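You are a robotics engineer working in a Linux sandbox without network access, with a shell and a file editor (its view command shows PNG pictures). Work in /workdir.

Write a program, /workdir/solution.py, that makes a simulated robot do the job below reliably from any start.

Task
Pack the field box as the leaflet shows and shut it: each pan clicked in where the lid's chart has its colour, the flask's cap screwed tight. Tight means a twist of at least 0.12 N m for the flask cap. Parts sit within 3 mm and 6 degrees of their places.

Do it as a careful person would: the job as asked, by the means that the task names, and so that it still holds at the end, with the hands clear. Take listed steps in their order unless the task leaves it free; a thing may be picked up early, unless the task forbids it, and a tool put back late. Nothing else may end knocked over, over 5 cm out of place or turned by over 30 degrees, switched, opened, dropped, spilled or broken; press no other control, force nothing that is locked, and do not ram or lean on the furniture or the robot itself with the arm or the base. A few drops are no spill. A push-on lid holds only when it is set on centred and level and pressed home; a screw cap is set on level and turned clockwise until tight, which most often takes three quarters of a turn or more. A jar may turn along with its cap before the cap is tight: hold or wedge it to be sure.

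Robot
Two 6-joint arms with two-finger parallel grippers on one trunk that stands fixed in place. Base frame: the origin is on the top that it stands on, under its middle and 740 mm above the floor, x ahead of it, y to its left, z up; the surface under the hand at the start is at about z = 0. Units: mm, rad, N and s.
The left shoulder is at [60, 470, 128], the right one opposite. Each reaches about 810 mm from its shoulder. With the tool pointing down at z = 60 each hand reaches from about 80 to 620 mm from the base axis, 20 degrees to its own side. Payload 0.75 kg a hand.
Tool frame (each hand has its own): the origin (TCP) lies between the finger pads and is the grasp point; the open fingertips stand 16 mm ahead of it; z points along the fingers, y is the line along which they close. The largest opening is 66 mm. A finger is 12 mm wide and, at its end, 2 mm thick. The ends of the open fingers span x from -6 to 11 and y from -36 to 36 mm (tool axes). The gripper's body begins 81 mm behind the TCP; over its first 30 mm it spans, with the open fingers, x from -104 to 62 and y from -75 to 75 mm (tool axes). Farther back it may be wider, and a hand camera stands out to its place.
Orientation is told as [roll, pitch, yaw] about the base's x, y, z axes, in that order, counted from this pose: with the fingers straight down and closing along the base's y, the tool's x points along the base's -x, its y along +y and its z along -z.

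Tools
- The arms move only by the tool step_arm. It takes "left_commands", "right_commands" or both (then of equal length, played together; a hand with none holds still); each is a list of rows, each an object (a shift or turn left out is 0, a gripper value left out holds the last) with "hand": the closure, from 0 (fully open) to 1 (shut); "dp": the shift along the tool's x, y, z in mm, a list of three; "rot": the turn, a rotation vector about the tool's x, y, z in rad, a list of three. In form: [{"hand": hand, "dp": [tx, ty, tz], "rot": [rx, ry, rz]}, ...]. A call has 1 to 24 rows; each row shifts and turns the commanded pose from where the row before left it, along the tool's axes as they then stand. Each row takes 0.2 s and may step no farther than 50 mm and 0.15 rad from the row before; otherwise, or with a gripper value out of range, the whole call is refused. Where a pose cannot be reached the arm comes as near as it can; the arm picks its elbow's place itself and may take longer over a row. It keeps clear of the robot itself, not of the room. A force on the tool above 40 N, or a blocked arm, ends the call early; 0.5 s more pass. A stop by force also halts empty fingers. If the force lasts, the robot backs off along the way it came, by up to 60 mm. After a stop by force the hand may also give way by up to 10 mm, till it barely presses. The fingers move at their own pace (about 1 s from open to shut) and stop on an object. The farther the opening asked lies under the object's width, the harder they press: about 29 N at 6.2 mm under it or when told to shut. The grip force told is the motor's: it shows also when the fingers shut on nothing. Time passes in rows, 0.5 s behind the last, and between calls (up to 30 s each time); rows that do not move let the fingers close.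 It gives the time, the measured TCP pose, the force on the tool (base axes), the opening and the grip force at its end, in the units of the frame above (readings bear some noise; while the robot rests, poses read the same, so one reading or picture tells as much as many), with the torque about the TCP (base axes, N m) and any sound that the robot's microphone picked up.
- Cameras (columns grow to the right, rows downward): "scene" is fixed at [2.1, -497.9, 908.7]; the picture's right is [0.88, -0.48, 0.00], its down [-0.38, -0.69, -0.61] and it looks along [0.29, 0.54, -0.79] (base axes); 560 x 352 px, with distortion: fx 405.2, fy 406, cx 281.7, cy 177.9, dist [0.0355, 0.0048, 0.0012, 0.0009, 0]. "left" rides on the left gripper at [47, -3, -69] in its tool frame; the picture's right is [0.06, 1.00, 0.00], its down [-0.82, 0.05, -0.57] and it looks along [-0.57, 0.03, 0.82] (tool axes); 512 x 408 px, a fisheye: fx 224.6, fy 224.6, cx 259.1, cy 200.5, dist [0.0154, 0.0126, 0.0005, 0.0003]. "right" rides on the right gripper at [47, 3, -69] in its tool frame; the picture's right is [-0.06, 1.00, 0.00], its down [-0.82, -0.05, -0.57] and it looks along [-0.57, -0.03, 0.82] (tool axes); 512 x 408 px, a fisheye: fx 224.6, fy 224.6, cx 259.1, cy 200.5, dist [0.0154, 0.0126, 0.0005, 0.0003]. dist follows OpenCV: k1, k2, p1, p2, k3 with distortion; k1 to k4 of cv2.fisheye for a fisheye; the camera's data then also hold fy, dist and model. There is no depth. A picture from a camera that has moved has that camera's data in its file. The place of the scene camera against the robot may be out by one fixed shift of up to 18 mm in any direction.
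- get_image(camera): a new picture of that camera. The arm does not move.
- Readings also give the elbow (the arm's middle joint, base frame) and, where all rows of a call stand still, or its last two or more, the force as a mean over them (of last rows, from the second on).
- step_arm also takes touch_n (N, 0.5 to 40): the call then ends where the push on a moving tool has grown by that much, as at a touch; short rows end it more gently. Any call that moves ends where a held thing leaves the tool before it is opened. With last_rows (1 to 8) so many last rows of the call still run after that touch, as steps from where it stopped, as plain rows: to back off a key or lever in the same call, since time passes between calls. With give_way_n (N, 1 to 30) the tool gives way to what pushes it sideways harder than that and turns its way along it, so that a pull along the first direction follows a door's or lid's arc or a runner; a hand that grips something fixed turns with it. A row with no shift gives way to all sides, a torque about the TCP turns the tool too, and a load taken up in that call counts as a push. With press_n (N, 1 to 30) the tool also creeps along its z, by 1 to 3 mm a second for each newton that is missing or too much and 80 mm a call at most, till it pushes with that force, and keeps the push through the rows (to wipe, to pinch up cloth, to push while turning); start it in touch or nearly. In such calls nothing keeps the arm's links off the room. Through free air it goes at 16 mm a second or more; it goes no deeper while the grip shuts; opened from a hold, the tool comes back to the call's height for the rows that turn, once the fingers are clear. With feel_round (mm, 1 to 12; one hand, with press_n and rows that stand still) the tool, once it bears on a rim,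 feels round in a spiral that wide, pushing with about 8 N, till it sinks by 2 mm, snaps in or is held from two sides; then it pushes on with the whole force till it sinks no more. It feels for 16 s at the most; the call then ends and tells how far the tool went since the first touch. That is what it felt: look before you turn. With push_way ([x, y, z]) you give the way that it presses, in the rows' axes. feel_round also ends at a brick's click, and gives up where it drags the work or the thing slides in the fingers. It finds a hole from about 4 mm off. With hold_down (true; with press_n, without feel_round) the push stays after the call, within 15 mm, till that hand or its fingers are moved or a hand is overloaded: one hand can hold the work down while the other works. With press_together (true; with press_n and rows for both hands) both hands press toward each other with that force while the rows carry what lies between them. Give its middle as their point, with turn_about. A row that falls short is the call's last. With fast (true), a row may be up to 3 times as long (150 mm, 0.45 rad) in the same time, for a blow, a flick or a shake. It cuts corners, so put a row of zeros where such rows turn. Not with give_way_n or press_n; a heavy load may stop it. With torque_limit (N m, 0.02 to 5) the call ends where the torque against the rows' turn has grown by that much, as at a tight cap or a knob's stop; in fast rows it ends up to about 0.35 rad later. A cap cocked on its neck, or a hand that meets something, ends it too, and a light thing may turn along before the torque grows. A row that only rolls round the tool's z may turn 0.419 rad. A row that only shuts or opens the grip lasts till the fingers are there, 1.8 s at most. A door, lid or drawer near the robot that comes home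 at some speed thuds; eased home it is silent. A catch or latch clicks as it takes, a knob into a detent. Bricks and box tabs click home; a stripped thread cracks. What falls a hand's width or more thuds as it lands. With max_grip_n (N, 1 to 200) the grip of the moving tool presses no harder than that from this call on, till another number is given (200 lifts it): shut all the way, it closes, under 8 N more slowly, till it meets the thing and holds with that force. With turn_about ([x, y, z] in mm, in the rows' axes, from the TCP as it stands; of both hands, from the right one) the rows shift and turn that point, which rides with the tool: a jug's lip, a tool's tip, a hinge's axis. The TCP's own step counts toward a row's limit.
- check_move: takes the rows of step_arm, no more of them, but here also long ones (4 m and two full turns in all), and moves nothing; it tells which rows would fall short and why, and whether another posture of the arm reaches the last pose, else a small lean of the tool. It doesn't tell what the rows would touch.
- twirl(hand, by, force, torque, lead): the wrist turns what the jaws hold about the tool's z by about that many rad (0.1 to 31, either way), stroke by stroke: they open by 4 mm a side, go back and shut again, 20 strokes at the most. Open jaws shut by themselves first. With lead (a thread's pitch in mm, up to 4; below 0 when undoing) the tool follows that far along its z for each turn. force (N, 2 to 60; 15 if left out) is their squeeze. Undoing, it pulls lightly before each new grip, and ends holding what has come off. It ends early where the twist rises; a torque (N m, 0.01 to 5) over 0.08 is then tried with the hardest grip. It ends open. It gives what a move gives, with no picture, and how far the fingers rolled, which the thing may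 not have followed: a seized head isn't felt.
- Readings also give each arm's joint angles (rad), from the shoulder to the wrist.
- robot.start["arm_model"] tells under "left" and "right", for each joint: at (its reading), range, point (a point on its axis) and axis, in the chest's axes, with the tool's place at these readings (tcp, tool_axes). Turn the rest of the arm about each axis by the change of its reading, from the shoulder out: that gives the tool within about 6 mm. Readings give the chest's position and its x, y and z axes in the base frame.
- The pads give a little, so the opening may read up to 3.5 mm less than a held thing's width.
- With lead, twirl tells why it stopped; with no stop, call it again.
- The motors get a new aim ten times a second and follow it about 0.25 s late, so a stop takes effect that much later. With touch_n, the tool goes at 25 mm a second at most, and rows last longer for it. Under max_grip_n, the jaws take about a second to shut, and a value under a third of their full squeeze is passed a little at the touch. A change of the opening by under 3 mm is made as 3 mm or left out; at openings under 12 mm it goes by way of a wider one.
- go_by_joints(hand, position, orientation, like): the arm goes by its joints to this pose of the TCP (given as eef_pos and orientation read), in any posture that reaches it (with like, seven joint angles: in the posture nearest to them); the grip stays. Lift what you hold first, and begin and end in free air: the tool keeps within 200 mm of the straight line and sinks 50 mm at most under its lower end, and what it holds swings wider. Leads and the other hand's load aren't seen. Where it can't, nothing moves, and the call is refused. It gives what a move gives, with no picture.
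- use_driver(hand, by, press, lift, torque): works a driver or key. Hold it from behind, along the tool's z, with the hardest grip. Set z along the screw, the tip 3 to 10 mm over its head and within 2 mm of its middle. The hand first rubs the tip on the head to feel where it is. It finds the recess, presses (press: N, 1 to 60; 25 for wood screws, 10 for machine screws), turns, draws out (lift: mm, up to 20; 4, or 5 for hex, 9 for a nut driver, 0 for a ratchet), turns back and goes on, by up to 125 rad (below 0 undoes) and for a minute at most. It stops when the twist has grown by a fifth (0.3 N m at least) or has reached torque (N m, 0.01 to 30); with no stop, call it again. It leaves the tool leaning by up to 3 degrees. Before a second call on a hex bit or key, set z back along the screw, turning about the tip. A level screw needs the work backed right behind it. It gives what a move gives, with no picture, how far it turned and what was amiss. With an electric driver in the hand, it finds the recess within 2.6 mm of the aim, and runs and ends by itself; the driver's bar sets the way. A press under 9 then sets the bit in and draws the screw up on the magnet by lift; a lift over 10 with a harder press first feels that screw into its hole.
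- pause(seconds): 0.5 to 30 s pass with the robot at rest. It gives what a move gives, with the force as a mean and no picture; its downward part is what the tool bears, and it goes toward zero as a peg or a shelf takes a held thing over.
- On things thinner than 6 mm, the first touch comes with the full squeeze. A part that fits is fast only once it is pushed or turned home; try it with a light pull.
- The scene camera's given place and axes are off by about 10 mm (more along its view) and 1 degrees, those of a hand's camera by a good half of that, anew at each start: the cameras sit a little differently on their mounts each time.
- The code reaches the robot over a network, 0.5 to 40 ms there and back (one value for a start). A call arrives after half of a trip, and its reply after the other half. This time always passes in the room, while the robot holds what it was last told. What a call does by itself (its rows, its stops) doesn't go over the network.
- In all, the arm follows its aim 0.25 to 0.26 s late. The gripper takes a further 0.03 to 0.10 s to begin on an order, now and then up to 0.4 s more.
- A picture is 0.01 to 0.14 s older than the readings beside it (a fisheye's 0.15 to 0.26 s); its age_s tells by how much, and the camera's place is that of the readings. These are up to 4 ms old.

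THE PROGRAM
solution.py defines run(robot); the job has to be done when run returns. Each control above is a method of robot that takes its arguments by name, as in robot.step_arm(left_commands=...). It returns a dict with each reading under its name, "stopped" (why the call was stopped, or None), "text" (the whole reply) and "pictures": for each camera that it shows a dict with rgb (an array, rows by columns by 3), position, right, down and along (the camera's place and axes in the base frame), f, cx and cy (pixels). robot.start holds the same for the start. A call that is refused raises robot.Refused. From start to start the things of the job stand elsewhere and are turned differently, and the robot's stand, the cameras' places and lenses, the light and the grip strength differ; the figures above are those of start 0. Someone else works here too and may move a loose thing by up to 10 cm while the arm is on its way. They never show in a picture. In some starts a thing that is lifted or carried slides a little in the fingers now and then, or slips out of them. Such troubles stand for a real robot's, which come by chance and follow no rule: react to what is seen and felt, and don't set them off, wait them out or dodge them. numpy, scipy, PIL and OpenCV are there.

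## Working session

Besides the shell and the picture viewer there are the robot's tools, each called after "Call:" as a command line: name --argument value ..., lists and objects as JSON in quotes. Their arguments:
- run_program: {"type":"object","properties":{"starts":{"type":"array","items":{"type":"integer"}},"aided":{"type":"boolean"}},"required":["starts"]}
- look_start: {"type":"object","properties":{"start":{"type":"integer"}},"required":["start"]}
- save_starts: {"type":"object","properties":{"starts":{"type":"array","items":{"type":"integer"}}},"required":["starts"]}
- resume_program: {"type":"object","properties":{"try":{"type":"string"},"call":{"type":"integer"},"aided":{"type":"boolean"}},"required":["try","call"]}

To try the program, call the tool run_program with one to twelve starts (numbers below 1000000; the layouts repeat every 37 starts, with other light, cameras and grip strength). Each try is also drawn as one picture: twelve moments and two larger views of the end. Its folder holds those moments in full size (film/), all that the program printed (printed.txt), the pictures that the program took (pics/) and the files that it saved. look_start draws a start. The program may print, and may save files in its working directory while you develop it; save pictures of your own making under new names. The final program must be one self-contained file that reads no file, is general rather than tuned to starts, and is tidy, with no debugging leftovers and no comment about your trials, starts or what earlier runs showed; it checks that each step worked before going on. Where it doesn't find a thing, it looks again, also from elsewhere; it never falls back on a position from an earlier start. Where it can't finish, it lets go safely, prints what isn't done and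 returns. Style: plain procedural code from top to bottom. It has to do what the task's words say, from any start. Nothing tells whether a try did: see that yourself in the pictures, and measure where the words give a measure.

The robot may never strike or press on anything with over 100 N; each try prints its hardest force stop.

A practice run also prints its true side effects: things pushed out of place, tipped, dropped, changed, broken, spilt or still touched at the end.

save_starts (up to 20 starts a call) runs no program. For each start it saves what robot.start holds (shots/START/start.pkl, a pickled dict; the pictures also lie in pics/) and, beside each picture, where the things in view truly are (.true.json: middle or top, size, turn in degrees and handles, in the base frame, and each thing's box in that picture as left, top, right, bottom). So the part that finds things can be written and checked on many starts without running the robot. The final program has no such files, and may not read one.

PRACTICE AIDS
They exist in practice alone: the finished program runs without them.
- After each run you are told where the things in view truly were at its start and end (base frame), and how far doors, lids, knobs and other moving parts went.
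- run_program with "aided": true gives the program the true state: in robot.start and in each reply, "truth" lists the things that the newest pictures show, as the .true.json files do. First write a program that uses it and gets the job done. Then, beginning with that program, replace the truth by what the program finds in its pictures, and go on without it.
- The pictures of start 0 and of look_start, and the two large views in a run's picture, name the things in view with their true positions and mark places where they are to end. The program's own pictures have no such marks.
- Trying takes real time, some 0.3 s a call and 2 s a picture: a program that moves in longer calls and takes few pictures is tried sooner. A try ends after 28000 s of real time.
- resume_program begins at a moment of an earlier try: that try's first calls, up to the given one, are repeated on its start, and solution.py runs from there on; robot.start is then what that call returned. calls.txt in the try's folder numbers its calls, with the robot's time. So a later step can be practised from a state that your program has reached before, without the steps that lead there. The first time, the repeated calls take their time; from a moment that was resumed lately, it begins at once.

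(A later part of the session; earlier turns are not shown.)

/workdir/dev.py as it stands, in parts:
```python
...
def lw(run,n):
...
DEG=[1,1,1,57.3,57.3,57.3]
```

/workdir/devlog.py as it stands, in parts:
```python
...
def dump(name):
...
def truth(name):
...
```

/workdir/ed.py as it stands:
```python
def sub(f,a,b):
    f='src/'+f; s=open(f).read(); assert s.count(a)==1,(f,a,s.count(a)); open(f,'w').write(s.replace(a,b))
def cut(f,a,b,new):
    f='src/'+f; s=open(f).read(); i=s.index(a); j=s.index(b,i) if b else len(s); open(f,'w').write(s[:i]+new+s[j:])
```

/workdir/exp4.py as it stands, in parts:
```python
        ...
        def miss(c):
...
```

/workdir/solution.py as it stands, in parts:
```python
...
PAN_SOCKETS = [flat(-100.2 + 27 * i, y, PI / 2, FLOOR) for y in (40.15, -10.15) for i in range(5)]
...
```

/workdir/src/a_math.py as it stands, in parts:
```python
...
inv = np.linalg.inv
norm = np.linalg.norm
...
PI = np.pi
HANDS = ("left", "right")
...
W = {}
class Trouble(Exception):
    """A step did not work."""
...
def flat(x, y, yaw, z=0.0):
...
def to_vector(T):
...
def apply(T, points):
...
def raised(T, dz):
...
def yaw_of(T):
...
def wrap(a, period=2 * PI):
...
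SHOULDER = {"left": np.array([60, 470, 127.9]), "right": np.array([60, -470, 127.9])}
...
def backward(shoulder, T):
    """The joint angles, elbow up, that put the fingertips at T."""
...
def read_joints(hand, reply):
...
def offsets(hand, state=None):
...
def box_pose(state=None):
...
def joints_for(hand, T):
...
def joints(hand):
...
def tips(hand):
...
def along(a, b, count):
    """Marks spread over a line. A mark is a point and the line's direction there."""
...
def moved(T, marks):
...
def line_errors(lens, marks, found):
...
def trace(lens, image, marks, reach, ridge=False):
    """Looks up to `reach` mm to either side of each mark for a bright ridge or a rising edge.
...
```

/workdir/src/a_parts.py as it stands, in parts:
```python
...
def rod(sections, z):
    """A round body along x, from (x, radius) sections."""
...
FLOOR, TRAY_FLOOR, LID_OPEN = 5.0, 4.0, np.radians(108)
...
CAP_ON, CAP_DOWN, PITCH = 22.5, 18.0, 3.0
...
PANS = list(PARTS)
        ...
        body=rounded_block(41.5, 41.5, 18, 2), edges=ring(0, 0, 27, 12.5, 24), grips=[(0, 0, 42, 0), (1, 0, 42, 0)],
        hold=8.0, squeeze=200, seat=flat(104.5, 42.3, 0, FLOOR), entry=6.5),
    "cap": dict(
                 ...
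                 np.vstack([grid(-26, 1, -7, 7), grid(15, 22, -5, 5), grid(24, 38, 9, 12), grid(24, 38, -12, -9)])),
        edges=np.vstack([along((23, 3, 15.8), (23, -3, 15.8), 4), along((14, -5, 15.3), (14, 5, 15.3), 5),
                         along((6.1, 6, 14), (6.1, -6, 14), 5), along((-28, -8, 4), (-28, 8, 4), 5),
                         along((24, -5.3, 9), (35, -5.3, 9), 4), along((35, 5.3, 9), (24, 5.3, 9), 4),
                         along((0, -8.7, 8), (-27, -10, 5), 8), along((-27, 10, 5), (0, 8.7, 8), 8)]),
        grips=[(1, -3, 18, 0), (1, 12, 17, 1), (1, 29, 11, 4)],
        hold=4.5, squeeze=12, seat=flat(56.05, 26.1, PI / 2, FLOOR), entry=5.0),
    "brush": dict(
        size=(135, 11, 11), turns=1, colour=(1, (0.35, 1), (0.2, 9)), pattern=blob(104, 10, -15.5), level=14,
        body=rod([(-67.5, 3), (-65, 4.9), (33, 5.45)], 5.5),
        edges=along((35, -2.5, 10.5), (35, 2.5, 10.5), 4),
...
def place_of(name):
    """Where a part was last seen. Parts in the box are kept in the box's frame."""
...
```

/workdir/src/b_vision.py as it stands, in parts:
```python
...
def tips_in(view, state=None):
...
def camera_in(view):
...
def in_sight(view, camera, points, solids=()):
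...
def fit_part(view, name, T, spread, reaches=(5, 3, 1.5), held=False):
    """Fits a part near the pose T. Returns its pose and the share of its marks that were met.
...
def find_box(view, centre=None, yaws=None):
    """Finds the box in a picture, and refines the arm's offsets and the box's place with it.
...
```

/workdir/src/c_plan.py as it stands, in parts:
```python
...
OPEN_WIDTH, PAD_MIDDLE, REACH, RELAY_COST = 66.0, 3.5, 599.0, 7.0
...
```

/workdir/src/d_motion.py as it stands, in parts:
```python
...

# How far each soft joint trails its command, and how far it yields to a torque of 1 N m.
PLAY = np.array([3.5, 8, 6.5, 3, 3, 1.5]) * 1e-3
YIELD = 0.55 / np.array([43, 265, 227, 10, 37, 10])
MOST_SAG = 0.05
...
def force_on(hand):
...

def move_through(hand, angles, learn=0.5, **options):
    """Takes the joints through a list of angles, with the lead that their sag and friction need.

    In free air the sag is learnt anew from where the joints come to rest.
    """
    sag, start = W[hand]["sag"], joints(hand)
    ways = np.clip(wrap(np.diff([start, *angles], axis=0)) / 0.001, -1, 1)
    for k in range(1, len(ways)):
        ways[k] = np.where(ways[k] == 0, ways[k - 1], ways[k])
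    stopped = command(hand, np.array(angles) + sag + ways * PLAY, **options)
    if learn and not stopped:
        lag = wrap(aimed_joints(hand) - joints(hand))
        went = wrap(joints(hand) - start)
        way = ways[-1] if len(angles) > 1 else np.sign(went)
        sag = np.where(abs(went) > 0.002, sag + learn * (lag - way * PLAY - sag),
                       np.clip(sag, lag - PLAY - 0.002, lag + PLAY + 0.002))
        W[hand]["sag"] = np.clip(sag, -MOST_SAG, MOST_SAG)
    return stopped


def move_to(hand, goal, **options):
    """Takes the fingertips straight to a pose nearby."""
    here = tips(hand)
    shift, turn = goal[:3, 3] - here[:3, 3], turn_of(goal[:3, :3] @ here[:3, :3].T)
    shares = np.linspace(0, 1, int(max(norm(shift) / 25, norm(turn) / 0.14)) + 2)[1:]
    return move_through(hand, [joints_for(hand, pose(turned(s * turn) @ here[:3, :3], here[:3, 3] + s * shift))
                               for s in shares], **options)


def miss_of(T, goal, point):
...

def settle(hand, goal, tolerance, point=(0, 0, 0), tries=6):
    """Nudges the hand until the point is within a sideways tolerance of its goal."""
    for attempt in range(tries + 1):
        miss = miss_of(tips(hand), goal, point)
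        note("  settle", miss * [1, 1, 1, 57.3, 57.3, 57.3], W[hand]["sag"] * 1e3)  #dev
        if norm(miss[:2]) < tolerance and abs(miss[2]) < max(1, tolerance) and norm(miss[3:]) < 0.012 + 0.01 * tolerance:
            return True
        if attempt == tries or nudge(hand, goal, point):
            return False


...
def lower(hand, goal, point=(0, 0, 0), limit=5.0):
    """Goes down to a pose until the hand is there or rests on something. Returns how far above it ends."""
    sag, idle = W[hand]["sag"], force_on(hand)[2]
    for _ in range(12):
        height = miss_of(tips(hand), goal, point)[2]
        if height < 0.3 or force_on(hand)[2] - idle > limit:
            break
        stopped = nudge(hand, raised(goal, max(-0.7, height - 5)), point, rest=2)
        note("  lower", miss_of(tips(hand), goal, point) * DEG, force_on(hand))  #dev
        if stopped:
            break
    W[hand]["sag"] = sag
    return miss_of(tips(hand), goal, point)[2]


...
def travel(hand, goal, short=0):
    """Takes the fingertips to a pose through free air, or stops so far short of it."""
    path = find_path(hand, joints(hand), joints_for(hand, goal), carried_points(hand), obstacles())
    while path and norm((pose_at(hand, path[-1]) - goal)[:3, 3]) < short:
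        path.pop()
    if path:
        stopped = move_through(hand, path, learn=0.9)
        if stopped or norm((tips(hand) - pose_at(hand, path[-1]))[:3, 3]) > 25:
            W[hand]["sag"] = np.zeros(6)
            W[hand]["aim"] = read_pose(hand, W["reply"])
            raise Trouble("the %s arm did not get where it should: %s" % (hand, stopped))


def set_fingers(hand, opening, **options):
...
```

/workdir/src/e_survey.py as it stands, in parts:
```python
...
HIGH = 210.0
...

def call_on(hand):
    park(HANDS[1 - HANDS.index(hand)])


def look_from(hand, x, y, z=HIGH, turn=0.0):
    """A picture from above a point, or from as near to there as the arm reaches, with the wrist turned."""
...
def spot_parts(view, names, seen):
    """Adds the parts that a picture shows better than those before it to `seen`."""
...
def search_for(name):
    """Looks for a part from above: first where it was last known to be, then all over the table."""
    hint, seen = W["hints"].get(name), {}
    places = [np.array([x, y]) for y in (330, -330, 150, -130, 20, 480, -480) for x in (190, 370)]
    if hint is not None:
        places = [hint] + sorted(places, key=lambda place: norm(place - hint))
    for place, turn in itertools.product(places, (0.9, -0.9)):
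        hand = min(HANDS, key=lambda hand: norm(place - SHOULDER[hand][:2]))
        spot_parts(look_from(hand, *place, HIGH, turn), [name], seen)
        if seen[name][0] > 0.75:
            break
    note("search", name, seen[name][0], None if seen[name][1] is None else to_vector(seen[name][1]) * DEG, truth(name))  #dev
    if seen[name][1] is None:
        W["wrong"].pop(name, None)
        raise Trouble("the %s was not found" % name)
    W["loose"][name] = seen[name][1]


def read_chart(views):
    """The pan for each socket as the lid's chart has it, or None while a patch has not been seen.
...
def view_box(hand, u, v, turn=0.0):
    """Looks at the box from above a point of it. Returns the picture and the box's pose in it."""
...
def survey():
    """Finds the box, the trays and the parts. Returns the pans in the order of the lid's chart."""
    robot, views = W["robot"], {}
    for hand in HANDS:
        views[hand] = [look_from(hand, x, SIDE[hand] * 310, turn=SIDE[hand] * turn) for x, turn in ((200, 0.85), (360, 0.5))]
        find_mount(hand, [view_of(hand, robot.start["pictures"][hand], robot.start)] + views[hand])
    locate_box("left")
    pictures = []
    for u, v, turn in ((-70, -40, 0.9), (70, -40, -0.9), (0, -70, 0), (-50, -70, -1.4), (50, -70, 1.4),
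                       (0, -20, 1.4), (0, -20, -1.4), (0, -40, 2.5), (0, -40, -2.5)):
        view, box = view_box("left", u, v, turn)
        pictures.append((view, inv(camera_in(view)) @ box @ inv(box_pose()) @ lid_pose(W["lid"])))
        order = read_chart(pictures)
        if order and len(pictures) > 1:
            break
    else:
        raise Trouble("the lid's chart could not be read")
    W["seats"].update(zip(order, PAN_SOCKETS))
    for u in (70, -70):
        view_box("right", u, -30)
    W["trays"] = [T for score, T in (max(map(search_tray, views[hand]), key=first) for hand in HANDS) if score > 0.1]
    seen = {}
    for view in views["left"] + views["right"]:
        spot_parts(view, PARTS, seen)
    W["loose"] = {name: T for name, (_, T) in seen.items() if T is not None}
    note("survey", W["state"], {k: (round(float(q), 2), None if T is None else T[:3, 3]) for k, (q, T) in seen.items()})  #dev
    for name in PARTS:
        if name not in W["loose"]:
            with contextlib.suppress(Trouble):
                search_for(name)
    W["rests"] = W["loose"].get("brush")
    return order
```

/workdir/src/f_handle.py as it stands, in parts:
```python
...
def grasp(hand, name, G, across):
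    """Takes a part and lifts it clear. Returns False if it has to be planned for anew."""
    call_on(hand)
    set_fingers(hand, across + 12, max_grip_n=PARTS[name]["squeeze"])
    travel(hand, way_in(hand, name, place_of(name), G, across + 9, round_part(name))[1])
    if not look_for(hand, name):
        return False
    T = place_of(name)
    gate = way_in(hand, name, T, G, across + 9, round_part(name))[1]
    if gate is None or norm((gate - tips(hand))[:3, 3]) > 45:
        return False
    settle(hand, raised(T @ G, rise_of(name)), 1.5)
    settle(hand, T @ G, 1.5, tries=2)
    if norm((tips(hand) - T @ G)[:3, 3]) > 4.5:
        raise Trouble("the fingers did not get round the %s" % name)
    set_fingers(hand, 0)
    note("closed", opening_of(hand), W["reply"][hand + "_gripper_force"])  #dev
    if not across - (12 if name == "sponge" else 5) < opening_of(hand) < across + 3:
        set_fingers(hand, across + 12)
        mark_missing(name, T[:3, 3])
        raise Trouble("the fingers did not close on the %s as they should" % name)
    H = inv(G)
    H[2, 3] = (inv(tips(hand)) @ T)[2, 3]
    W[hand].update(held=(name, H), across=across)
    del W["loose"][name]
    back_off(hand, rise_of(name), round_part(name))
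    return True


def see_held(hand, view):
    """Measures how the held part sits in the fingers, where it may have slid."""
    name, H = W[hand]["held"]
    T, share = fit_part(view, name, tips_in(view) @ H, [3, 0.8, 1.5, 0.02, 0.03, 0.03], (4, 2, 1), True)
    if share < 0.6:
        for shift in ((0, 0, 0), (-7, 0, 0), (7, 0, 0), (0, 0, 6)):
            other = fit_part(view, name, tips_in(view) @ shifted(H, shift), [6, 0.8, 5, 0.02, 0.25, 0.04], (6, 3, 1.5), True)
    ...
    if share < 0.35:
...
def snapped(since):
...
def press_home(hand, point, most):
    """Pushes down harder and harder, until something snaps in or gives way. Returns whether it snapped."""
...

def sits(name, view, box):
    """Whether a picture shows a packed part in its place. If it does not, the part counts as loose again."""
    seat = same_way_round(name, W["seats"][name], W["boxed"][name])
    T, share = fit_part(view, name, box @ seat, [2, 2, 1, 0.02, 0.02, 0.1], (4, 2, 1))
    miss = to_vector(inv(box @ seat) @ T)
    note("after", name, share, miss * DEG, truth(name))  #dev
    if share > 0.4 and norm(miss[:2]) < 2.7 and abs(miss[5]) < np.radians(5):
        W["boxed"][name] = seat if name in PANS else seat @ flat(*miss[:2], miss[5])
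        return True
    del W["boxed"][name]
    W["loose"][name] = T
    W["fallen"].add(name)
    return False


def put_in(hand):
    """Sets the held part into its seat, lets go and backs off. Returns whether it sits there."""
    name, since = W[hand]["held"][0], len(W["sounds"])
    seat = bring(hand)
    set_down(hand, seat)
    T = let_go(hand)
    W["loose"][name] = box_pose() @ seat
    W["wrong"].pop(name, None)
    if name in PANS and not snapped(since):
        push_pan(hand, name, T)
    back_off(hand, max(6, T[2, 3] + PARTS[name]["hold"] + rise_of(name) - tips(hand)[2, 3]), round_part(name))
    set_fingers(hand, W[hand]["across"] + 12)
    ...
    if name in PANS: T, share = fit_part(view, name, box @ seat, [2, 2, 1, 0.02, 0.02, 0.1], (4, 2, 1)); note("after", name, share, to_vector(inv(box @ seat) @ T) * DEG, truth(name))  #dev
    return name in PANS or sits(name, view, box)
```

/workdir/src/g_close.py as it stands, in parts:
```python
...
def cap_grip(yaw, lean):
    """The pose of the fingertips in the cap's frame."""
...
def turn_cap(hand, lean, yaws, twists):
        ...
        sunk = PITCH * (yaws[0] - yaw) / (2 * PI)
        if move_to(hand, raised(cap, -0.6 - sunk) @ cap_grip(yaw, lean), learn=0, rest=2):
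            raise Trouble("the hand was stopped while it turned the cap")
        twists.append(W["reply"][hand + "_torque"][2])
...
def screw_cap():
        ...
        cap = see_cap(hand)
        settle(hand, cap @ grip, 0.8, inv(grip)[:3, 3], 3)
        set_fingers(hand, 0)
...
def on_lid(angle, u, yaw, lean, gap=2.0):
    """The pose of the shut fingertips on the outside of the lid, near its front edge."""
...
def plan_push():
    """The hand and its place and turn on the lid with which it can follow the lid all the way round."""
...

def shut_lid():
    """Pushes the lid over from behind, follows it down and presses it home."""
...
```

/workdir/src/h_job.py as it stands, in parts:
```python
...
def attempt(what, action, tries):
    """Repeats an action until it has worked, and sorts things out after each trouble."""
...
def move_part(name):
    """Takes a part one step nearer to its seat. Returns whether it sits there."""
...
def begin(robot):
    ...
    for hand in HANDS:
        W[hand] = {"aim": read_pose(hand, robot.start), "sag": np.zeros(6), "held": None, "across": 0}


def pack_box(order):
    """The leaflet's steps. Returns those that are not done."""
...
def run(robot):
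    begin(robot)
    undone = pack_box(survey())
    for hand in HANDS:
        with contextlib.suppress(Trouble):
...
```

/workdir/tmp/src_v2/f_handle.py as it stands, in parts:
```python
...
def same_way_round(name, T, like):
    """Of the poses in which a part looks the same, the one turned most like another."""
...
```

View /workdir/tmp/o.png

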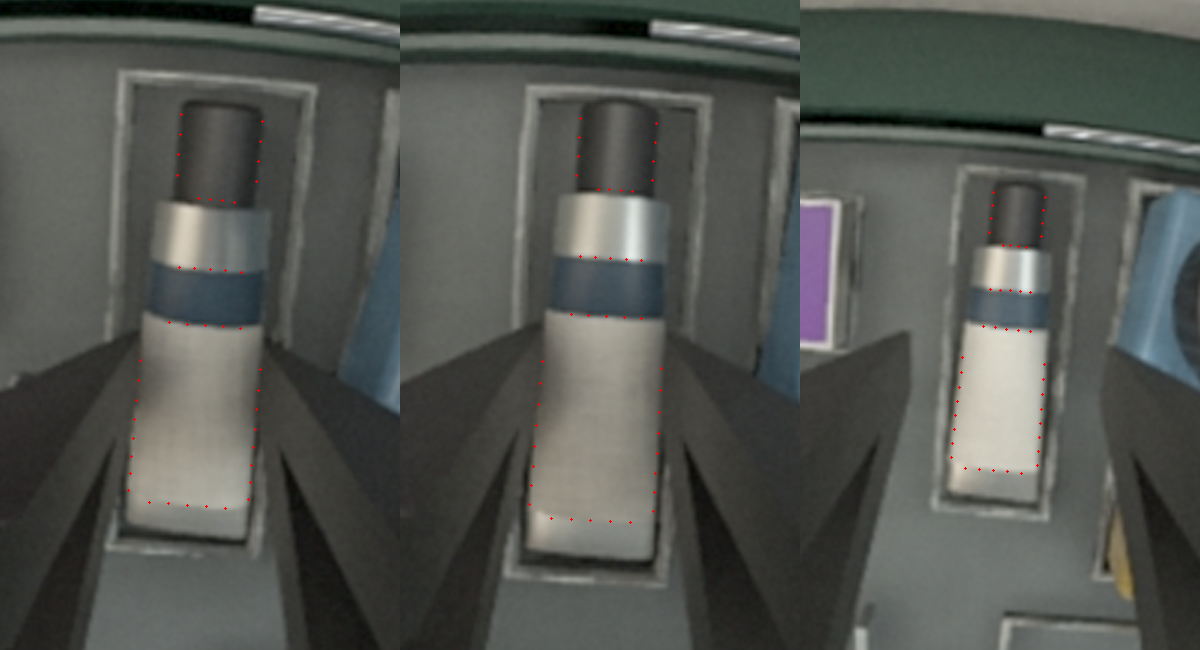

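```bash
cd /workdir; cat > tmp/b.py <<'E'
exec(open('dev.py').read())
note=lambda *a:None
from scipy.optimize import least_squares
def marks(p):
    return np.vstack([along((p[0], 3, p[1]), (p[0], -3, p[1]), 4), along((p[2], -5, p[3]), (p[2], 5, p[3]), 5),
        along((p[4], 6, p[5]), (p[4], -6, p[5]), 5), along((p[6], -8, p[7]), (p[6], 8, p[7]), 5),
        along((24, -p[8], 9), (35, -p[8], 9), 4), along((35, p[8], 9), (24, p[8], 9), 4),
        along((0, -p[9], 8), (-27, -p[10], 5), 8), along((-27, p[10], 5), (0, p[9], 8), 8)])
p0=np.array([23,15.8,14,15.3,6.1,14,-28,4,5.3,8.7,10])
V=[]
for n in (100,102,104,106,108,110,116,118,120,132,134,136,138,148,149,96,112,128,144):
    v=lw(32,n); h=v['hand']; t=[x for x in v['truth'] if 'tube' in x['name']][0]
    if t['foot_top_z'][1] not in (17,21,22): continue
    if W[h]['held']: T=tips_in(v)@W[h]['held'][1]
    else: T=place_of('tube')
    T=fit_part(v,'tube',T,[3,3,3,.02,.02,.1])[0]
    inbox=t['centre'][2]==13
    B=find_box(v) if inbox else np.eye(4)
    z={13:5,12:4,8:0}[int(t['centre'][2])]
    L=inv(B)@T; m=marks(p0); ok=in_sight(v,camera_in(v),apply(T,m[:,:3]))
    f,c=trace(v['lens'],v['grey'],moved(inv(camera_in(v))@T,m),1.5); ok&=c>0.03
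    V.append((n,v['lens'],inv(camera_in(v))@B,np.r_[L[:2,3],yaw_of(L)],z,f,ok,inbox)); print(n,to_vector(L)*DEG,ok.sum())
def res(x):
    p=x[:11]; r=[(p-p0)/np.array([1.5,1.5,1.5,1.5,1.5,1.5,1.5,2,1,1,1])*0.3]
    for i,(n,lens,C,s,z,f,ok,inbox) in enumerate(V):
        d=x[11+4*i:][:4]
        r+=[line_errors(lens,moved(C@flat(*(s+d[:3]),z+d[3]),marks(p)),f)[ok],[d[3]*(2 if inbox else 0.5),d[0]*0.1,d[1]*0.1]]
    return np.concatenate(r)
x=np.r_[p0,np.zeros(4*len(V))]; print(np.std(res(x)))
s=least_squares(res,x,loss='soft_l1',f_scale=0.4); print(np.std(s.fun),s.x[:11]); print(s.x[11:].reshape(-1,4))
E
python tmp/b.py
```

```text
100 [56.66 26.22  7.5  -0.35  0.24 89.88] 29
102 [56.78 27.78  7.99 -0.14 -0.09 89.46] 29
104 [57.22 28.14  7.69  0.03 -0.04 89.48] 29
106 [55.81 25.87  7.48 -0.14 -0.08 90.42] 29
108 [56.29 26.25  7.83  0.04 -0.17 90.52] 29
110 [56.91 26.76  7.98 -0.26 -0.66 89.63] 29
116 [55.72 24.48  7.1  -0.41 -0.57 90.34] 29
118 [56.07 26.35  7.86 -0.27 -0.52 90.07] 29
120 [55.62 26.62  7.78  0.05 -0.08 90.09] 30
132 [56.47 27.03  7.71 -0.08 -0.56 90.06] 28
134 [56.39 26.17  7.35 -0.28 -0.02 89.89] 28
136 [56.4  26.63  7.44 -0.35 -0.29 90.41] 29
138 [56.57 26.45  7.68  0.19 -0.02 89.79] 28
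148 [56.15 26.12  5.79  0.25  0.27 89.98] 26
149 [55.92 26.51  7.87  0.93 -0.89 90.17] 42
96 [443.21 277.84   3.76  -0.16   0.44   4.01] 43
112 [120.03   1.49   0.15   1.61   0.35 135.15] 43
128 [122.96  -2.16   1.76   1.64   0.34 135.3 ] 40
144 [121.16  -1.34   1.94   1.02  -0.71 135.83] 43
1.3810638875032062
0.24020522465340166 [ 22.34  15.69  13.56  13.53   5.71  12.75 -27.73   6.41   5.57   9.09  10.26]
[[ 0.01 -0.31 -0.    0.05]
 [-0.01 -0.57 -0.    0.04]
 [-0.04 -0.51 -0.   -0.04]
 [-0.06 -0.43 -0.   -0.03]
 [-0.1  -0.54 -0.   -0.01]
 [-0.18 -0.62  0.   -0.01]
 [-0.03 -0.17  0.    0.01]
 [-0.03 -0.53  0.    0.02]
 [-0.02 -0.6  -0.   -0.05]
 [ 0.04 -0.44 -0.   -0.01]
 [-0.   -0.29 -0.   -0.03]
 [-0.04 -0.39 -0.   -0.07]
 [-0.05 -0.47 -0.   -0.03]
 [-0.01  0.37 -0.   -0.02]
 [ 0.01 -0.17 -0.    0.12]
 [ 0.45  0.1  -0.   -0.57]
 [-0.23  0.22  0.   -0.21]
 [-0.28  0.03  0.    0.25]
 [-0.13  0.12 -0.    0.72]]
```

```bash
cd /workdir; awk '($1>=152 && $1<=234)' runs/032_start0/log.txt | cut -c1-150| sed -e 's/array//g; s/np.float64//g'
```

```text
 152.9 look 21 left [353.89 152.49  54.79]
 152.9   box 194 207 [-0.38 -0.08  0.15  0.18 -0.15 -0.  ] None
 152.9 after tangerine pan 1.00 [-0.04  0.12  0.07  0.15  0.12  0.08] ([369.0, 137.0, 12.0], -96.0, 0, [5.0, 18.0], ([-72.75,  39.81,  12.  ]))
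 152.9 ===== vermilion pan
 152.9 plan vermilion pan 0.34 0.34 ('left', 1) [-0.   -3.5   6.    2.22  2.22  0.  ] None
 153.9 path 0 6.02 [20. 20.]
 157.4 look 22 left [295.11 308.15  60.52]
 157.4 seen vermilion pan 0.98 (([ 0.49, -0.17,  0.58]), (0.0)) ([284.0, 310.0, 11.0], -10.0, 0, [4.0, 17.0], ([-237.68,  -59.94, 
 157.4   settle [ 1.99 -0.72 38.89 -0.59 -0.35  0.81] [-3.32 -3.19  0.48 -2.73 -4.56 -0.17]
 158.7   settle [-1.36  0.63  1.99 -0.24 -0.49 -0.09] [-2.36  4.32 -4.38 -3.62 -2.46  0.56]
 159.6   settle [-0.21  0.15 -0.17 -0.13 -0.74 -0.17] [ 0.49  4.37 -4.38 -5.55 -2.51  1.43]
 159.6   settle [-0.21  0.15 11.83 -0.13 -0.74 -0.17] [ 0.49  4.37 -4.38 -5.55 -2.51  1.43]
 160.5   settle [ 0.01 -1.52  1.46 -0.23 -0.01  0.19] [ 1.49  5.72 -2.85 -3.41 -4.19  2.66]
 161.5   settle [-0.1   0.28 -0.77  0.35  0.14  0.28] [ 1.49  4.59 -2.85 -4.11 -4.19  5.67]
 162.4 closed 30.80 29.30
 164.3 path 0 1.28 [20. 20.]
 166.4 look 23 left [321.18 256.68  59.32]
 166.4 path 0 1.27 [20. 20.]
 170.4 look 24 left [353.28 128.65  50.23]
 170.4 held 1.00 [-0.07 -1.    0.47 -0.38  0.26  0.05]
 170.4   box 152 168 [ 0.02  0.03  0.36  0.34 -0.5  -0.01] None
 171.7   settle [-0.13  1.28  4.89 -0.05 -0.4  -0.19] [ 3.66 -4.55 -4.   -8.98 -3.01  6.8 ]
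 172.7   settle [ 1.28 -0.45  1.2  -0.3  -0.54 -0.04] [ 3.66 -3.75 -4.   -9.57 -1.95  6.84]
 173.6   settle [ 0.61 -0.75  0.57 -0.34 -0.37 -0.04] [ 3.66 -3.75 -4.   -9.72  0.01  6.84]
 173.6 look 25 left [374.21 106.25  17.46]
 173.6 held 1.00 [-0.03 -0.03 -0.04  0.04  0.16 -0.04]
 173.6   box 131 142 [-0.19 -0.01  0.71  1.48 -0.31 -0.29] None
 173.6 hover [ 0.64 -0.89  7.22 -0.23  0.05  0.02] [ 0.07 -2.5   4.69] ([367.0, 109.0, 19.0], -96.0, 0, [12.0, 26.0], ([-44.68,  40.26,  19.  ]))
 173.6   settle [ 0.51 -0.95  2.22 -0.22  0.08  0.02] [ 3.66 -3.75 -4.   -9.72  0.01  6.84]
 174.7   settle [-0.43  2.31 -1.96  0.7   0.63 -0.12] [  3.66  -5.95  -4.   -10.81  -3.68   4.5 ]
 175.7   settle [ 0.26 -0.79 -2.06 -0.13  0.47  0.01] [ 3.66 -8.3  -4.   -9.74 -0.8   4.5 ]
 176.6   settle [-0.59  0.22 -1.89  0.12  0.68  0.03] [  3.66 -10.13  -4.    -9.74  -0.84   4.5 ]
 177.6   settle [-0.57  0.88 -1.68  0.29  0.67  0.04] [  3.66 -11.75  -4.   -10.14  -4.38   4.5 ]
 178.5   settle [-0.14  0.34 -1.36  0.22  0.56  0.03] [  3.66 -13.55  -4.   -10.14  -4.4    4.5 ]
 179.4   settle [ 0.15  0.21 -0.97  0.11  0.57  0.03] [  3.66 -13.84  -4.   -10.14  -4.4    4.5 ]
 180.6   lower [0.79 0.02 3.81 0.29 0.15 0.14] [-3.    3.33  0.05]
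 181.7   lower [ 1.18 -0.18  2.01  0.34  0.15  0.14] [-2.4   2.71  1.08]
 182.9   lower [ 0.08 -0.22  0.26  0.48  0.43  0.15] [-2.71  2.78  0.7 ]
 184.2   press [ 0.1  -0.26 -0.45] [ 0.61 -0.3   7.72]
 185.6   press [ 0.27 -0.28 -0.58] [ 0.26 -0.79 14.53]
 186.9 step ['heard: snap'] None
 186.9   press [ 0.54  0.17 -1.4 ] [-1.75  2.24 18.62]
 191.6 look 26 left [354.86 128.65  52.83]
 191.6   box 197 213 [-0.13 -0.5   0.29  0.54 -0.09 -0.48] None
 191.6 after vermilion pan 1.00 [ 0.11 -0.   -0.31  0.53 -0.07  0.16] ([368.0, 110.0, 12.0], -96.0, 0, [5.0, 18.0], ([-46.47,  40.36,  12.  ]))
 191.6 ===== opera pan
 191.6 plan opera pan 0.25 0.25 ('left', 0) [ 0.    3.5   6.    2.22 -2.22 -0.  ] None
 192.6 path 10 1.65 [20. 20.]
 197.1 look 27 left [441.55 382.81  65.97]
 197.1 seen opera pan 1.00 (([ 2.44,  1.63, -0.21]), (0.0)) ([434.0, 388.0, 11.0], -96.0, 0, [4.0, 17.0], ([-329.85,   76.94,   11
 197.1   settle [ 0.54 -2.95 43.89 -0.93 -0.9  -0.1 ] [-1.52  1.07  4.04  2.43 -7.3  -3.27]
 198.3   settle [-0.77 -0.13  0.63  0.07 -0.13  0.29] [-1.52  3.2   1.97  1.4  -6.42  0.69]
 198.3   settle [-0.77 -0.13 12.63  0.07 -0.13  0.29] [-1.52  3.2   1.97  1.4  -6.42  0.69]
 199.3   settle [-1.24  0.32  0.6   0.08 -0.24  0.23] [-1.52  6.59 -2.17  0.66 -3.8   5.3 ]
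 200.2 closed 30.80 28.70
 202.1 path 10 2.93 [20. 20.]
 205.2 look 28 left [394.72 164.75 164.13]
 205.2   box 104 118 [-0.31 -0.08 -0.39  0.18 -0.24  0.1 ] None
 205.2 path 4 3.37 [20. 20.]
 207.6 look 29 left [350.12 103.99  55.22]
 207.6 held 1.00 [ 0.    0.35  0.25  0.22 -0.03 -0.09]
 207.6   box 158 172 [ 0.11 -0.41  0.35  0.4  -0.56 -0.33] None
 208.9   settle [2.23 5.07 3.7  0.55 0.19 0.69] [ -1.62   4.06 -12.95  -9.16   2.57   0.61]
 209.9   settle [ 0.16  1.62 -3.64  0.62  0.31  0.04] [ -2.19  -0.1  -12.95  -9.95   0.97   0.83]
 210.8   settle [ 0.44  1.39 -3.64  0.5   0.32  0.15] [ -2.19  -5.63 -12.95 -11.92   0.97   2.06]
 211.8   settle [ 0.32  1.35 -3.41  0.24  0.62  0.38] [ -5.39 -10.42 -12.95 -11.11   0.97   3.2 ]
 211.8 look 30 left [371.99  80.74  13.81]
 211.8 held 1.00 [ 0.01  0.09 -0.09 -0.12 -0.09  0.01]
 211.8   box 135 152 [-1.18 -0.23  0.39  1.   -0.2  -0.56] None
 211.8 hover [-0.24  0.19  3.45 -0.37 -0.89  0.49] [-0.01  3.07  5.1 ] ([365.0, 84.0, 15.0], -95.0, 1, [8.0, 22.0], ([-19.31,  40.2 ,  15.  ]))
 211.8   settle [ 0.21 -0.21 -1.55  0.46  0.85  0.5 ] [ -5.39 -10.42 -12.95 -11.11   0.97   3.2 ]
 212.9   settle [-0.99 -3.65 -1.56 -0.15  0.21 -0.24] [ -3.32 -15.23  -7.13  -8.68  -0.16   2.33]
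 213.8   settle [-0.22  0.99 -1.17  0.66  0.43  0.14] [ -3.48 -15.45  -7.13  -9.44  -1.3    3.64]
 214.8   settle [-0.92 -0.43 -0.58  0.34  0.45 -0.27] [ -3.48 -15.45  -7.13  -8.49  -1.06   1.56]
 215.8   settle [ 0.84 -1.47 -0.99  0.11 -0.1  -0.12] [ -3.48 -15.45  -7.13  -8.72   3.6    0.96]
 216.7   settle [-0.97  0.46 -0.65  0.66  0.31 -0.15] [ -3.48 -15.45  -7.13  -8.72   1.48   0.68]
 217.7   settle [-1.38 -0.01 -0.29  0.9   0.01 -0.03] [  0.38 -15.45  -7.13 -11.17  -1.42   3.35]
 218.8   lower [ 1.27 -1.61  3.88 -0.12  0.04  0.34] [-2.08  2.05  0.25]
 220.0   lower [0.23 0.07 0.9  0.57 0.55 0.08] [-3.56  4.25 -0.2 ]
 221.1   lower [ 0.63 -0.43  0.6   0.57  0.55 -0.03] [-3.86  4.81  2.29]
 222.2   lower [ 0.89 -0.66  0.48  0.11  0.02  0.04] [ 3.73 -3.53  5.45]
 223.6   press [-0.19  0.27 -0.05] [ 2.27 -3.02  8.17]
 224.9   press [-0.6   0.34 -0.05] [ 2.55 -1.83 12.51]
 226.3   press [-0.66  0.5  -0.13] [ 4.54 -4.35 17.94]
 227.6   press [-0.76  0.74 -0.13] [ 3.19 -1.76 18.89]
 228.9 step ['heard: snap'] None
 228.9   press [-0.37  0.68 -1.44] [ 7.88 -8.35 24.76]
 233.7 look 31 left [351.21 101.66  55.11]
 233.7   box 202 220 [-0.72 -0.27  0.4   0.26 -0.38 -0.14] None
 233.7 after opera pan 1.00 [ 0.06 -0.06  0.13  0.23  0.    0.29] ([365.0, 84.0, 12.0], -95.0, 0, [5.0, 18.0], ([-19.2 ,  39.21,  12.  ]))
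 233.7 ===== mauve pan
 233.7 plan mauve pan 0.28 0.28 ('left', 1) [-0.   -3.5   6.    2.22  2.22  0.  ] None
```

```bash
cd /workdir; cat > tmp/e.py <<'E'
from ed import *
sub('a_parts.py','''        edges=np.vstack([along((23, 3, 15.8), (23, -3, 15.8), 4), along((14, -5, 15.3), (14, 5, 15.3), 5),
                         along((6.1, 6, 14), (6.1, -6, 14), 5), along((-28, -8, 4), (-28, 8, 4), 5),
                         along((24, -5.3, 9), (35, -5.3, 9), 4), along((35, 5.3, 9), (24, 5.3, 9), 4),
                         along((0, -8.7, 8), (-27, -10, 5), 8), along((-27, 10, 5), (0, 8.7, 8), 8)]),''',
'''        edges=np.vstack([along((22.3, 3, 15.7), (22.3, -3, 15.7), 4), along((13.6, -5, 13.5), (13.6, 5, 13.5), 5),
                         along((5.7, 6, 12.8), (5.7, -6, 12.8), 5), along((-27.7, -8, 6.4), (-27.7, 8, 6.4), 5),
                         along((24, -5.6, 9), (35, -5.6, 9), 4), along((35, 5.6, 9), (24, 5.6, 9), 4),
                         along((0, -9.1, 8), (-27, -10.3, 5), 8), along((-27, 10.3, 5), (0, 9.1, 8), 8)]),''')
sub('a_parts.py','rod([(-67.5, 3), (-65, 4.9), (33, 5.45)], 5.5)','rod([(-67.5, 3.3), (-65.5, 5.3), (33, 5.45), (35, 4)], 5.5)')
sub('a_parts.py','hold=4.5, squeeze=12, seat=flat(56.05, 26.1, PI / 2, FLOOR), entry=5.0)','hold=4.5, squeeze=12, seat=flat(56.05, 26.1, PI / 2, FLOOR), entry=6.5)')
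sub('a_parts.py','hold=8.0, squeeze=200, seat=flat(104.5','hold=7.5, squeeze=200, seat=flat(104.5')
sub('d_motion.py','''# How far each soft joint trails its command, and how far it yields to a torque of 1 N m.
PLAY = np.array([3.5, 8, 6.5, 3, 3, 1.5]) * 1e-3''','''# About how far each soft joint trails its command, and how far it yields to a torque of 1 N m.
PLAY = np.array([3.5, 11, 8, 3, 3, 1.5]) * 1e-3''')
cut('d_motion.py','def move_through','def move_to','''def move_through(hand, angles, learn=(0.4, 0.25), **options):
    """Takes the joints through a list of angles, with the lead that their sag and their play need.

    Both are learnt anew, by these shares, from where the joints come to rest.
    """
    sag, play, start = W[hand]["sag"], W[hand]["play"], joints(hand)
    ways = np.clip(wrap(np.diff([start, *angles], axis=0)) / 0.001, -1, 1)
    for k in range(1, len(ways)):
        ways[k] = np.where(ways[k] == 0, ways[k - 1], ways[k])
    stopped = command(hand, np.array(angles) + sag + ways * play, **options)
    if learn and not stopped:
        lack, went = wrap(angles[-1] - joints(hand)), wrap(joints(hand) - start)
        lack = np.where((abs(went) > 0.002) | (abs(lack) > 0.002), lack, 0)
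        W[hand]["sag"] = np.clip(sag + learn[0] * lack, -MOST_SAG, MOST_SAG)
        W[hand]["play"] = np.clip(play + learn[1] * lack * ways[-1], 0.6 * PLAY, 1.7 * PLAY)
    return stopped


''')
sub('d_motion.py','''    sag, idle = W[hand]["sag"], force_on(hand)[2]
''','''    learnt, idle = {key: W[hand][key] for key in ("sag", "play")}, force_on(hand)[2]
''')
sub('d_motion.py','''    W[hand]["sag"] = sag
''','''    W[hand].update(learnt)
''')
sub('d_motion.py','move_through(hand, path, learn=0.9)','move_through(hand, path, learn=(0.8, 0))')
sub('d_motion.py','W[hand]["sag"] * 1e3)  #dev','W[hand]["sag"][:3] * 1e3, W[hand]["play"][:3] * 1e3)  #dev')
sub('d_motion.py','abs(miss[2]) < max(1, tolerance) and','abs(miss[2] - headroom) < max(1, tolerance) + headroom and')
sub('d_motion.py','''def settle(hand, goal, tolerance, point=(0, 0, 0), tries=6):
    """Nudges the hand until the point is within a sideways tolerance of its goal."""''','''def settle(hand, goal, tolerance, point=(0, 0, 0), tries=6, headroom=1.0):
    """Nudges the hand until the point is within a sideways tolerance of its goal, or a little above it."""''')
sub('f_handle.py','settle(hand, T @ G, 1.5, tries=2)','settle(hand, T @ G, 1.5, tries=2, headroom=0)')
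sub('g_close.py','settle(hand, cap @ grip, 0.8, inv(grip)[:3, 3], 3)','settle(hand, cap @ grip, 1.0, inv(grip)[:3, 3], 3, 0)')
sub('h_job.py','"sag": np.zeros(6), ','"sag": np.zeros(6), "play": PLAY, ')
sub('f_handle.py','''    T, share = fit_part(view, name, tips_in(view) @ H, [3, 0.8, 1.5, 0.02, 0.03, 0.03], (4, 2, 1), True)''',
'''    pitch = 0.005 if name in ("brush", "tube") else 0.03
    T, share = fit_part(view, name, tips_in(view) @ H, [3, 0.8, 1.5, 0.02, pitch, 0.03], (4, 2, 1), True)''')
sub('g_close.py','''        if move_to(hand, raised(cap, -0.6 - sunk) @ cap_grip(yaw, lean), learn=0, rest=2):
''','''        goal = raised(cap, -0.6 - sunk) @ cap_grip(yaw, lean)
        above = miss_of(tips(hand), goal, (4, 0, 0))[2] > 1.5 and force_on(hand)[2] < 5
        if move_to(hand, goal, learn=(0.4 * above, 0), rest=2):
''')
E
python tmp/e.py; grep -n "learn" src/*.py; cat >> devlog.py <<'E'
_command = command
MOT = open('motion.pkl', 'wb')
def command(hand, angles, **o):
    import sys
    f = sys._getframe(1); who = []
    while f and len(who) < 5: who.append(f.f_code.co_name); f = f.f_back
    rec = dict(hand=hand, q0=read_joints(hand, W['reply']), a0=backward(SHOULDER[hand], W[hand]['aim']), aims=np.array(angles) - offsets(hand), t0=W['reply']['time'], sag=W[hand]['sag'], play=W[hand]['play'], who=who, o=o, held=W[hand]['held'] and W[hand]['held'][0])
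    try:
        return _command(hand, angles, **o)
    finally:
        rec.update(q1=read_joints(hand, W['reply']), t1=W['reply']['time'], force=force_on(hand), torque=W['reply'][hand + '_torque'], stopped=W['reply']['stopped'])
        pickle.dump(rec, MOT); MOT.flush()
E
cat > lg.sh <<'E'
# sh lg.sh RUN [from] [to] [full]
f=$(ls -d runs/$(printf %03d $1)_* | sed -n ${5:-1}p)/log.txt
if [ -z "$4" ]; then P='settle|  box|  lower|  press| look |path|  turn|held|chart|survey'; else P='^$'; fi
awk -v a=${2:-0} -v b=${3:-99999} '$1>=a && $1<=b' $f | grep -Ev "$P" | sed -e 's/array//g; s/np.float64//g; s/  */ /g' | cut -c1-190
E
sh mk.sh; python -c "import solution"
```

```text
src/a_math.py:25:# Everything that the program learns while it runs.
src/d_motion.py:67:def move_through(hand, angles, learn=(0.4, 0.25), **options):
src/d_motion.py:70:    Both are learnt anew, by these shares, from where the joints come to rest.
src/d_motion.py:77:    if learn and not stopped:
src/d_motion.py:80:        W[hand]["sag"] = np.clip(sag + learn[0] * lack, -MOST_SAG, MOST_SAG)
src/d_motion.py:81:        W[hand]["play"] = np.clip(play + learn[1] * lack * ways[-1], 0.6 * PLAY, 1.7 * PLAY)
src/d_motion.py:138:    learnt, idle = {key: W[hand][key] for key in ("sag", "play")}, force_on(hand)[2]
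src/d_motion.py:147:    W[hand].update(learnt)
src/d_motion.py:167:    move_to(hand, above, rest=int(gate is None), learn=0)
src/d_motion.py:178:        stopped = move_through(hand, path, learn=(0.8, 0))
src/f_handle.py:191:        move_to(hand, raised(tips(hand), entry + 4 - miss[2]), learn=0)
src/f_handle.py:198:    move_to(hand, raised(top, 6), learn=0)
src/g_close.py:63:        if move_to(hand, goal, learn=(0.4 * above, 0), rest=2):
src/g_close.py:147:    move_to(hand, raised(top, 50), learn=0)
```

```bash
cd /workdir; cat > tmp/e.py <<'E'
from ed import *
cut('f_handle.py','def sits(','def put_in','''def sits(name, view, box):
    """Whether a picture shows a packed part in its place."""
    seat = same_way_round(name, W["seats"][name], W["boxed"][name])
    T, share = fit_part(view, name, box @ seat, [2, 2, 1, 0.02, 0.02, 0.1], (4, 2, 1))
    miss = to_vector(inv(box @ seat) @ T)
    note("after", name, share, miss * DEG, truth(name))  #dev
    if share < 0.4 or norm(miss[:2]) > 2.7 or abs(miss[5]) > np.radians(5):
        return False
    W["boxed"][name] = seat @ flat(*miss[:2], miss[5])
    return True


def check_seat(name, view, box):
    """Whether a part is in its place, by this picture or a second one. If it is not, it counts as loose again."""
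    if sits(name, view, box):
        return True
    hand = nearest_hand(place_of(name)[:2, 3])
    set_fingers(hand, OPEN_WIDTH)
    if sits(name, *view_box(hand, *W["boxed"][name][:2, 3] * [1, 0.5] - [0, 25])):
        return True
    W["loose"][name] = box_pose() @ W["boxed"].pop(name)
    W["fallen"].add(name)
    return False


''')
sub('f_handle.py','return name in PANS or sits(name, view, box)','return name in PANS or check_seat(name, view, box)')
sub('e_survey.py','''def call_on(hand):''','''def nearest_hand(place):
    return min(HANDS, key=lambda hand: norm(place - SHOULDER[hand][:2]))


def call_on(hand):''')
sub('e_survey.py','''        hand = min(HANDS, key=lambda hand: norm(place - SHOULDER[hand][:2]))
        spot_parts(look_from(hand, *place, HIGH, turn), [name], seen)''','''        spot_parts(look_from(nearest_hand(place), *place, HIGH, turn), [name], seen)''')
cut('g_close.py','def shut_lid',None,'''def push_lid():
    """Pushes the lid over from behind and follows it down. Returns the hand and its pose on the shut lid."""
    view_box(plan_push()[0], 0, -20)
    hand, touch = plan_push()
    call_on(hand)
    set_fingers(hand, 0, max_grip_n=200)
    travel(hand, raised(on_lid(np.radians(128), *touch), 50))
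    move_to(hand, on_lid(np.radians(128), *touch))
    move_through(hand, [joints_for(hand, on_lid(angle, *touch)) for angle in np.radians(np.arange(124, 7, -4))])
    return hand, on_lid(0, *touch, gap=0)


def shut_lid():
    """Shuts the lid and presses it home. Its height and its catch's click tell that it is shut."""
    since = len(W["sounds"])
    hand, top = push_lid()
    lower(hand, raised(top, -6), (4, 0, 0))
    if abs(miss_of(tips(hand), top, (4, 0, 0))[2]) < 5:
        press_home(hand, (4, 0, 0), 12 if snapped(since) else 38)
    height = miss_of(tips(hand), top, (4, 0, 0))[2]
    note("lid", height, W["sounds"][since:])  #dev
    move_to(hand, raised(tips(hand), 50), learn=0)
    if height < -5 and not snapped(since):
        raise Trouble("the lid was missed")
    W["lid"] = 0.0
    return True if snapped(since) else None
''')
cut('h_job.py','def pack_box','def run','''def pack(name):
    """Puts a part into its place, unless it is there. Returns whether it is."""
    return name in W["boxed"] or attempt(name, lambda: move_part(name), 10)


def look_over():
    """Checks that the parts which merely lie in their places are still there."""
    hand = nearest_hand(apply(box_pose(), [60, 0, 0])[:2])
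    set_fingers(hand, OPEN_WIDTH)
    view, box = view_box(hand, 40, -30)
    for name in [name for name in W["boxed"] if name not in PANS + ["cap"]]:
        check_seat(name, view, box)
    return True


def pack_box(order):
    """The leaflet's steps. Returns those that are not done."""
    undone = []
    names = order + ["flask", "cap", "sponge", "tube", "brush", "eraser", "insert"]
    for name in names:
        note("=====", name)  #dev
        if name != "cap":
            pack(name)
        elif "flask" in W["boxed"]:
            W["seats"]["cap"] = raised(W["boxed"]["flask"], CAP_ON)
            if not (pack(name) and attempt(name, screw_cap, 3)):
                undone.append("screwing the cap tight")
    note("=====", "lid")  #dev
    attempt("box", look_over, 2)
    undone += ["packing the " + name for name in names if not (name in W["boxed"] if name == "cap" else pack(name))]
    if undone or not attempt("lid", shut_lid, 3):
        undone.append("shutting the lid")
    return undone


''')
E
python tmp/e.py
```

```text
(no output)
```

```bash
cd /workdir; cat > tmp/e.py <<'E'
from ed import *
sub('g_close.py','''    W["lid"] = 0.0
    return True if snapped(since) else None
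''','''    W["lid"] = 0.0 if snapped(since) else np.radians(3)
    return True
''')
sub('h_job.py','if undone or not attempt("lid", shut_lid, 3):','if undone or not attempt("lid", shut_lid, 3) or W["lid"] > 0:')
sub('h_job.py','''    undone = pack_box(survey())
''','''    undone = pack_box() if attempt("looking round", survey, 3) else ["the whole job"]
''')
sub('h_job.py','def pack_box(order):','def pack_box():')
sub('h_job.py','names = order + [','names = W["chart"] + [')
sub('e_survey.py','Returns the pans in the order of the lid\'s chart."""','Reads the order of the pans from the lid\'s chart."""')
sub('e_survey.py','''        order = read_chart(pictures)
        if order and''','''        W["chart"] = read_chart(pictures)
        if W["chart"] and''')
sub('e_survey.py','zip(order, PAN_SOCKETS)','zip(W["chart"], PAN_SOCKETS)')
sub('e_survey.py','''    return order
''','''    return True
''')
E
python tmp/e.py; sh mk.sh; python -c "import solution"; python -m pyflakes solution.py 2>/dev/null | head
```

```text
(no output)
```

Call:
run_program --starts '[4]' --aided true

```text
start 4: the program ran to its end; ended at 1894 s after 1082 calls; force stops 0; side effects: none; picture: runs/033_start4/film.png
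truly, at the start (base frame, mm): field box middle [247.0, 43.0, 16.0], turned 18.0 degrees; white gouache tube middle [384.0, 227.0, 12.0], turned -87.0 degrees; water flask middle [360.0, -196.0, 18.0], turned -85.0 degrees; pocket sponge middle [372.0, -346.0, 15.0], turned -80.0 degrees; pink eraser middle [384.0, 282.0, 12.0], turned 0.0 degrees; pocket brush middle [196.0, -285.0, 18.0], turned -85.0 degrees; mixing insert middle [271.0, -279.0, 10.0], turned -85.0 degrees; lemon pan middle [205.0, 298.0, 11.0], turned -37.0 degrees; tangerine pan middle [300.0, 282.0, 11.0], turned -86.0 degrees; vermilion pan middle [114.0, 319.0, 7.0], turned 29.0 degrees; opera pan middle [384.0, 338.0, 11.0], turned -96.0 degrees; mauve pan middle [300.0, 394.0, 11.0], turned -84.0 degrees; azure pan middle [300.0, 226.0, 11.0], turned -89.0 degrees; lagoon pan middle [216.0, 394.0, 11.0], turned -94.0 degrees; leaf green pan middle [300.0, 338.0, 11.0], turned -82.0 degrees; earth brown pan middle [384.0, 394.0, 11.0], turned -87.0 degrees
truly, at the end (base frame, mm): field box middle [250.0, 42.0, 16.0], turned 19.0 degrees; white gouache tube middle [297.0, 84.0, 13.0], turned 18.0 degrees; water flask middle [335.0, 116.0, 19.0], turned -73.0 degrees; pocket sponge middle [353.0, 65.0, 16.0], turned 20.0 degrees; pink eraser middle [346.0, 19.0, 13.0], turned 19.0 degrees; pocket brush middle [224.0, -22.0, 16.0], turned 19.0 degrees; mixing insert middle [202.0, 42.0, 25.0], turned 19.0 degrees; lemon pan middle [142.0, 48.0, 12.0], turned -162.0 degrees; tangerine pan middle [168.0, 57.0, 13.0], turned -163.0 degrees; vermilion pan middle [114.0, 319.0, 7.0], turned 29.0 degrees; opera pan middle [219.0, 74.0, 12.0], turned -161.0 degrees; mauve pan middle [244.0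, 83.0, 12.0], turned -161.0 degrees; azure pan middle [158.0, 1.0, 12.0], turned -162.0 degrees; lagoon pan middle [184.0, 9.0, 12.0], turned 18.0 degrees; leaf green pan middle [209.0, 18.0, 12.0], turned -161.0 degrees; earth brown pan middle [235.0, 27.0, 12.0], turned -161.0 degrees
vermilion pan: the vermilion pan was not found
vermilion pan: the vermilion pan was not found
vermilion pan: the vermilion pan was not found
vermilion pan: the vermilion pan was not found
vermilion pan: the vermilion pan was not found
vermilion pan: no arm can take the vermilion pan to its place
vermilion pan: no arm can take the vermilion pan to its place
vermilion pan: no arm can take the vermilion pan to its place
vermilion pan: no arm can take the vermilion pan to its place
vermilion pan: no arm can take the vermilion pan to its place
vermilion pan: no arm can take the vermilion pan to its place
vermilion pan: no arm can take the vermilion pan to its place
vermilion pan: no arm can take the vermilion pan to its place
vermilion pan: no arm can take the vermilion pan to its place
vermilion pan: no arm can take the vermilion pan to its place
Not done: packing the vermilion pan, shutting the lid
```

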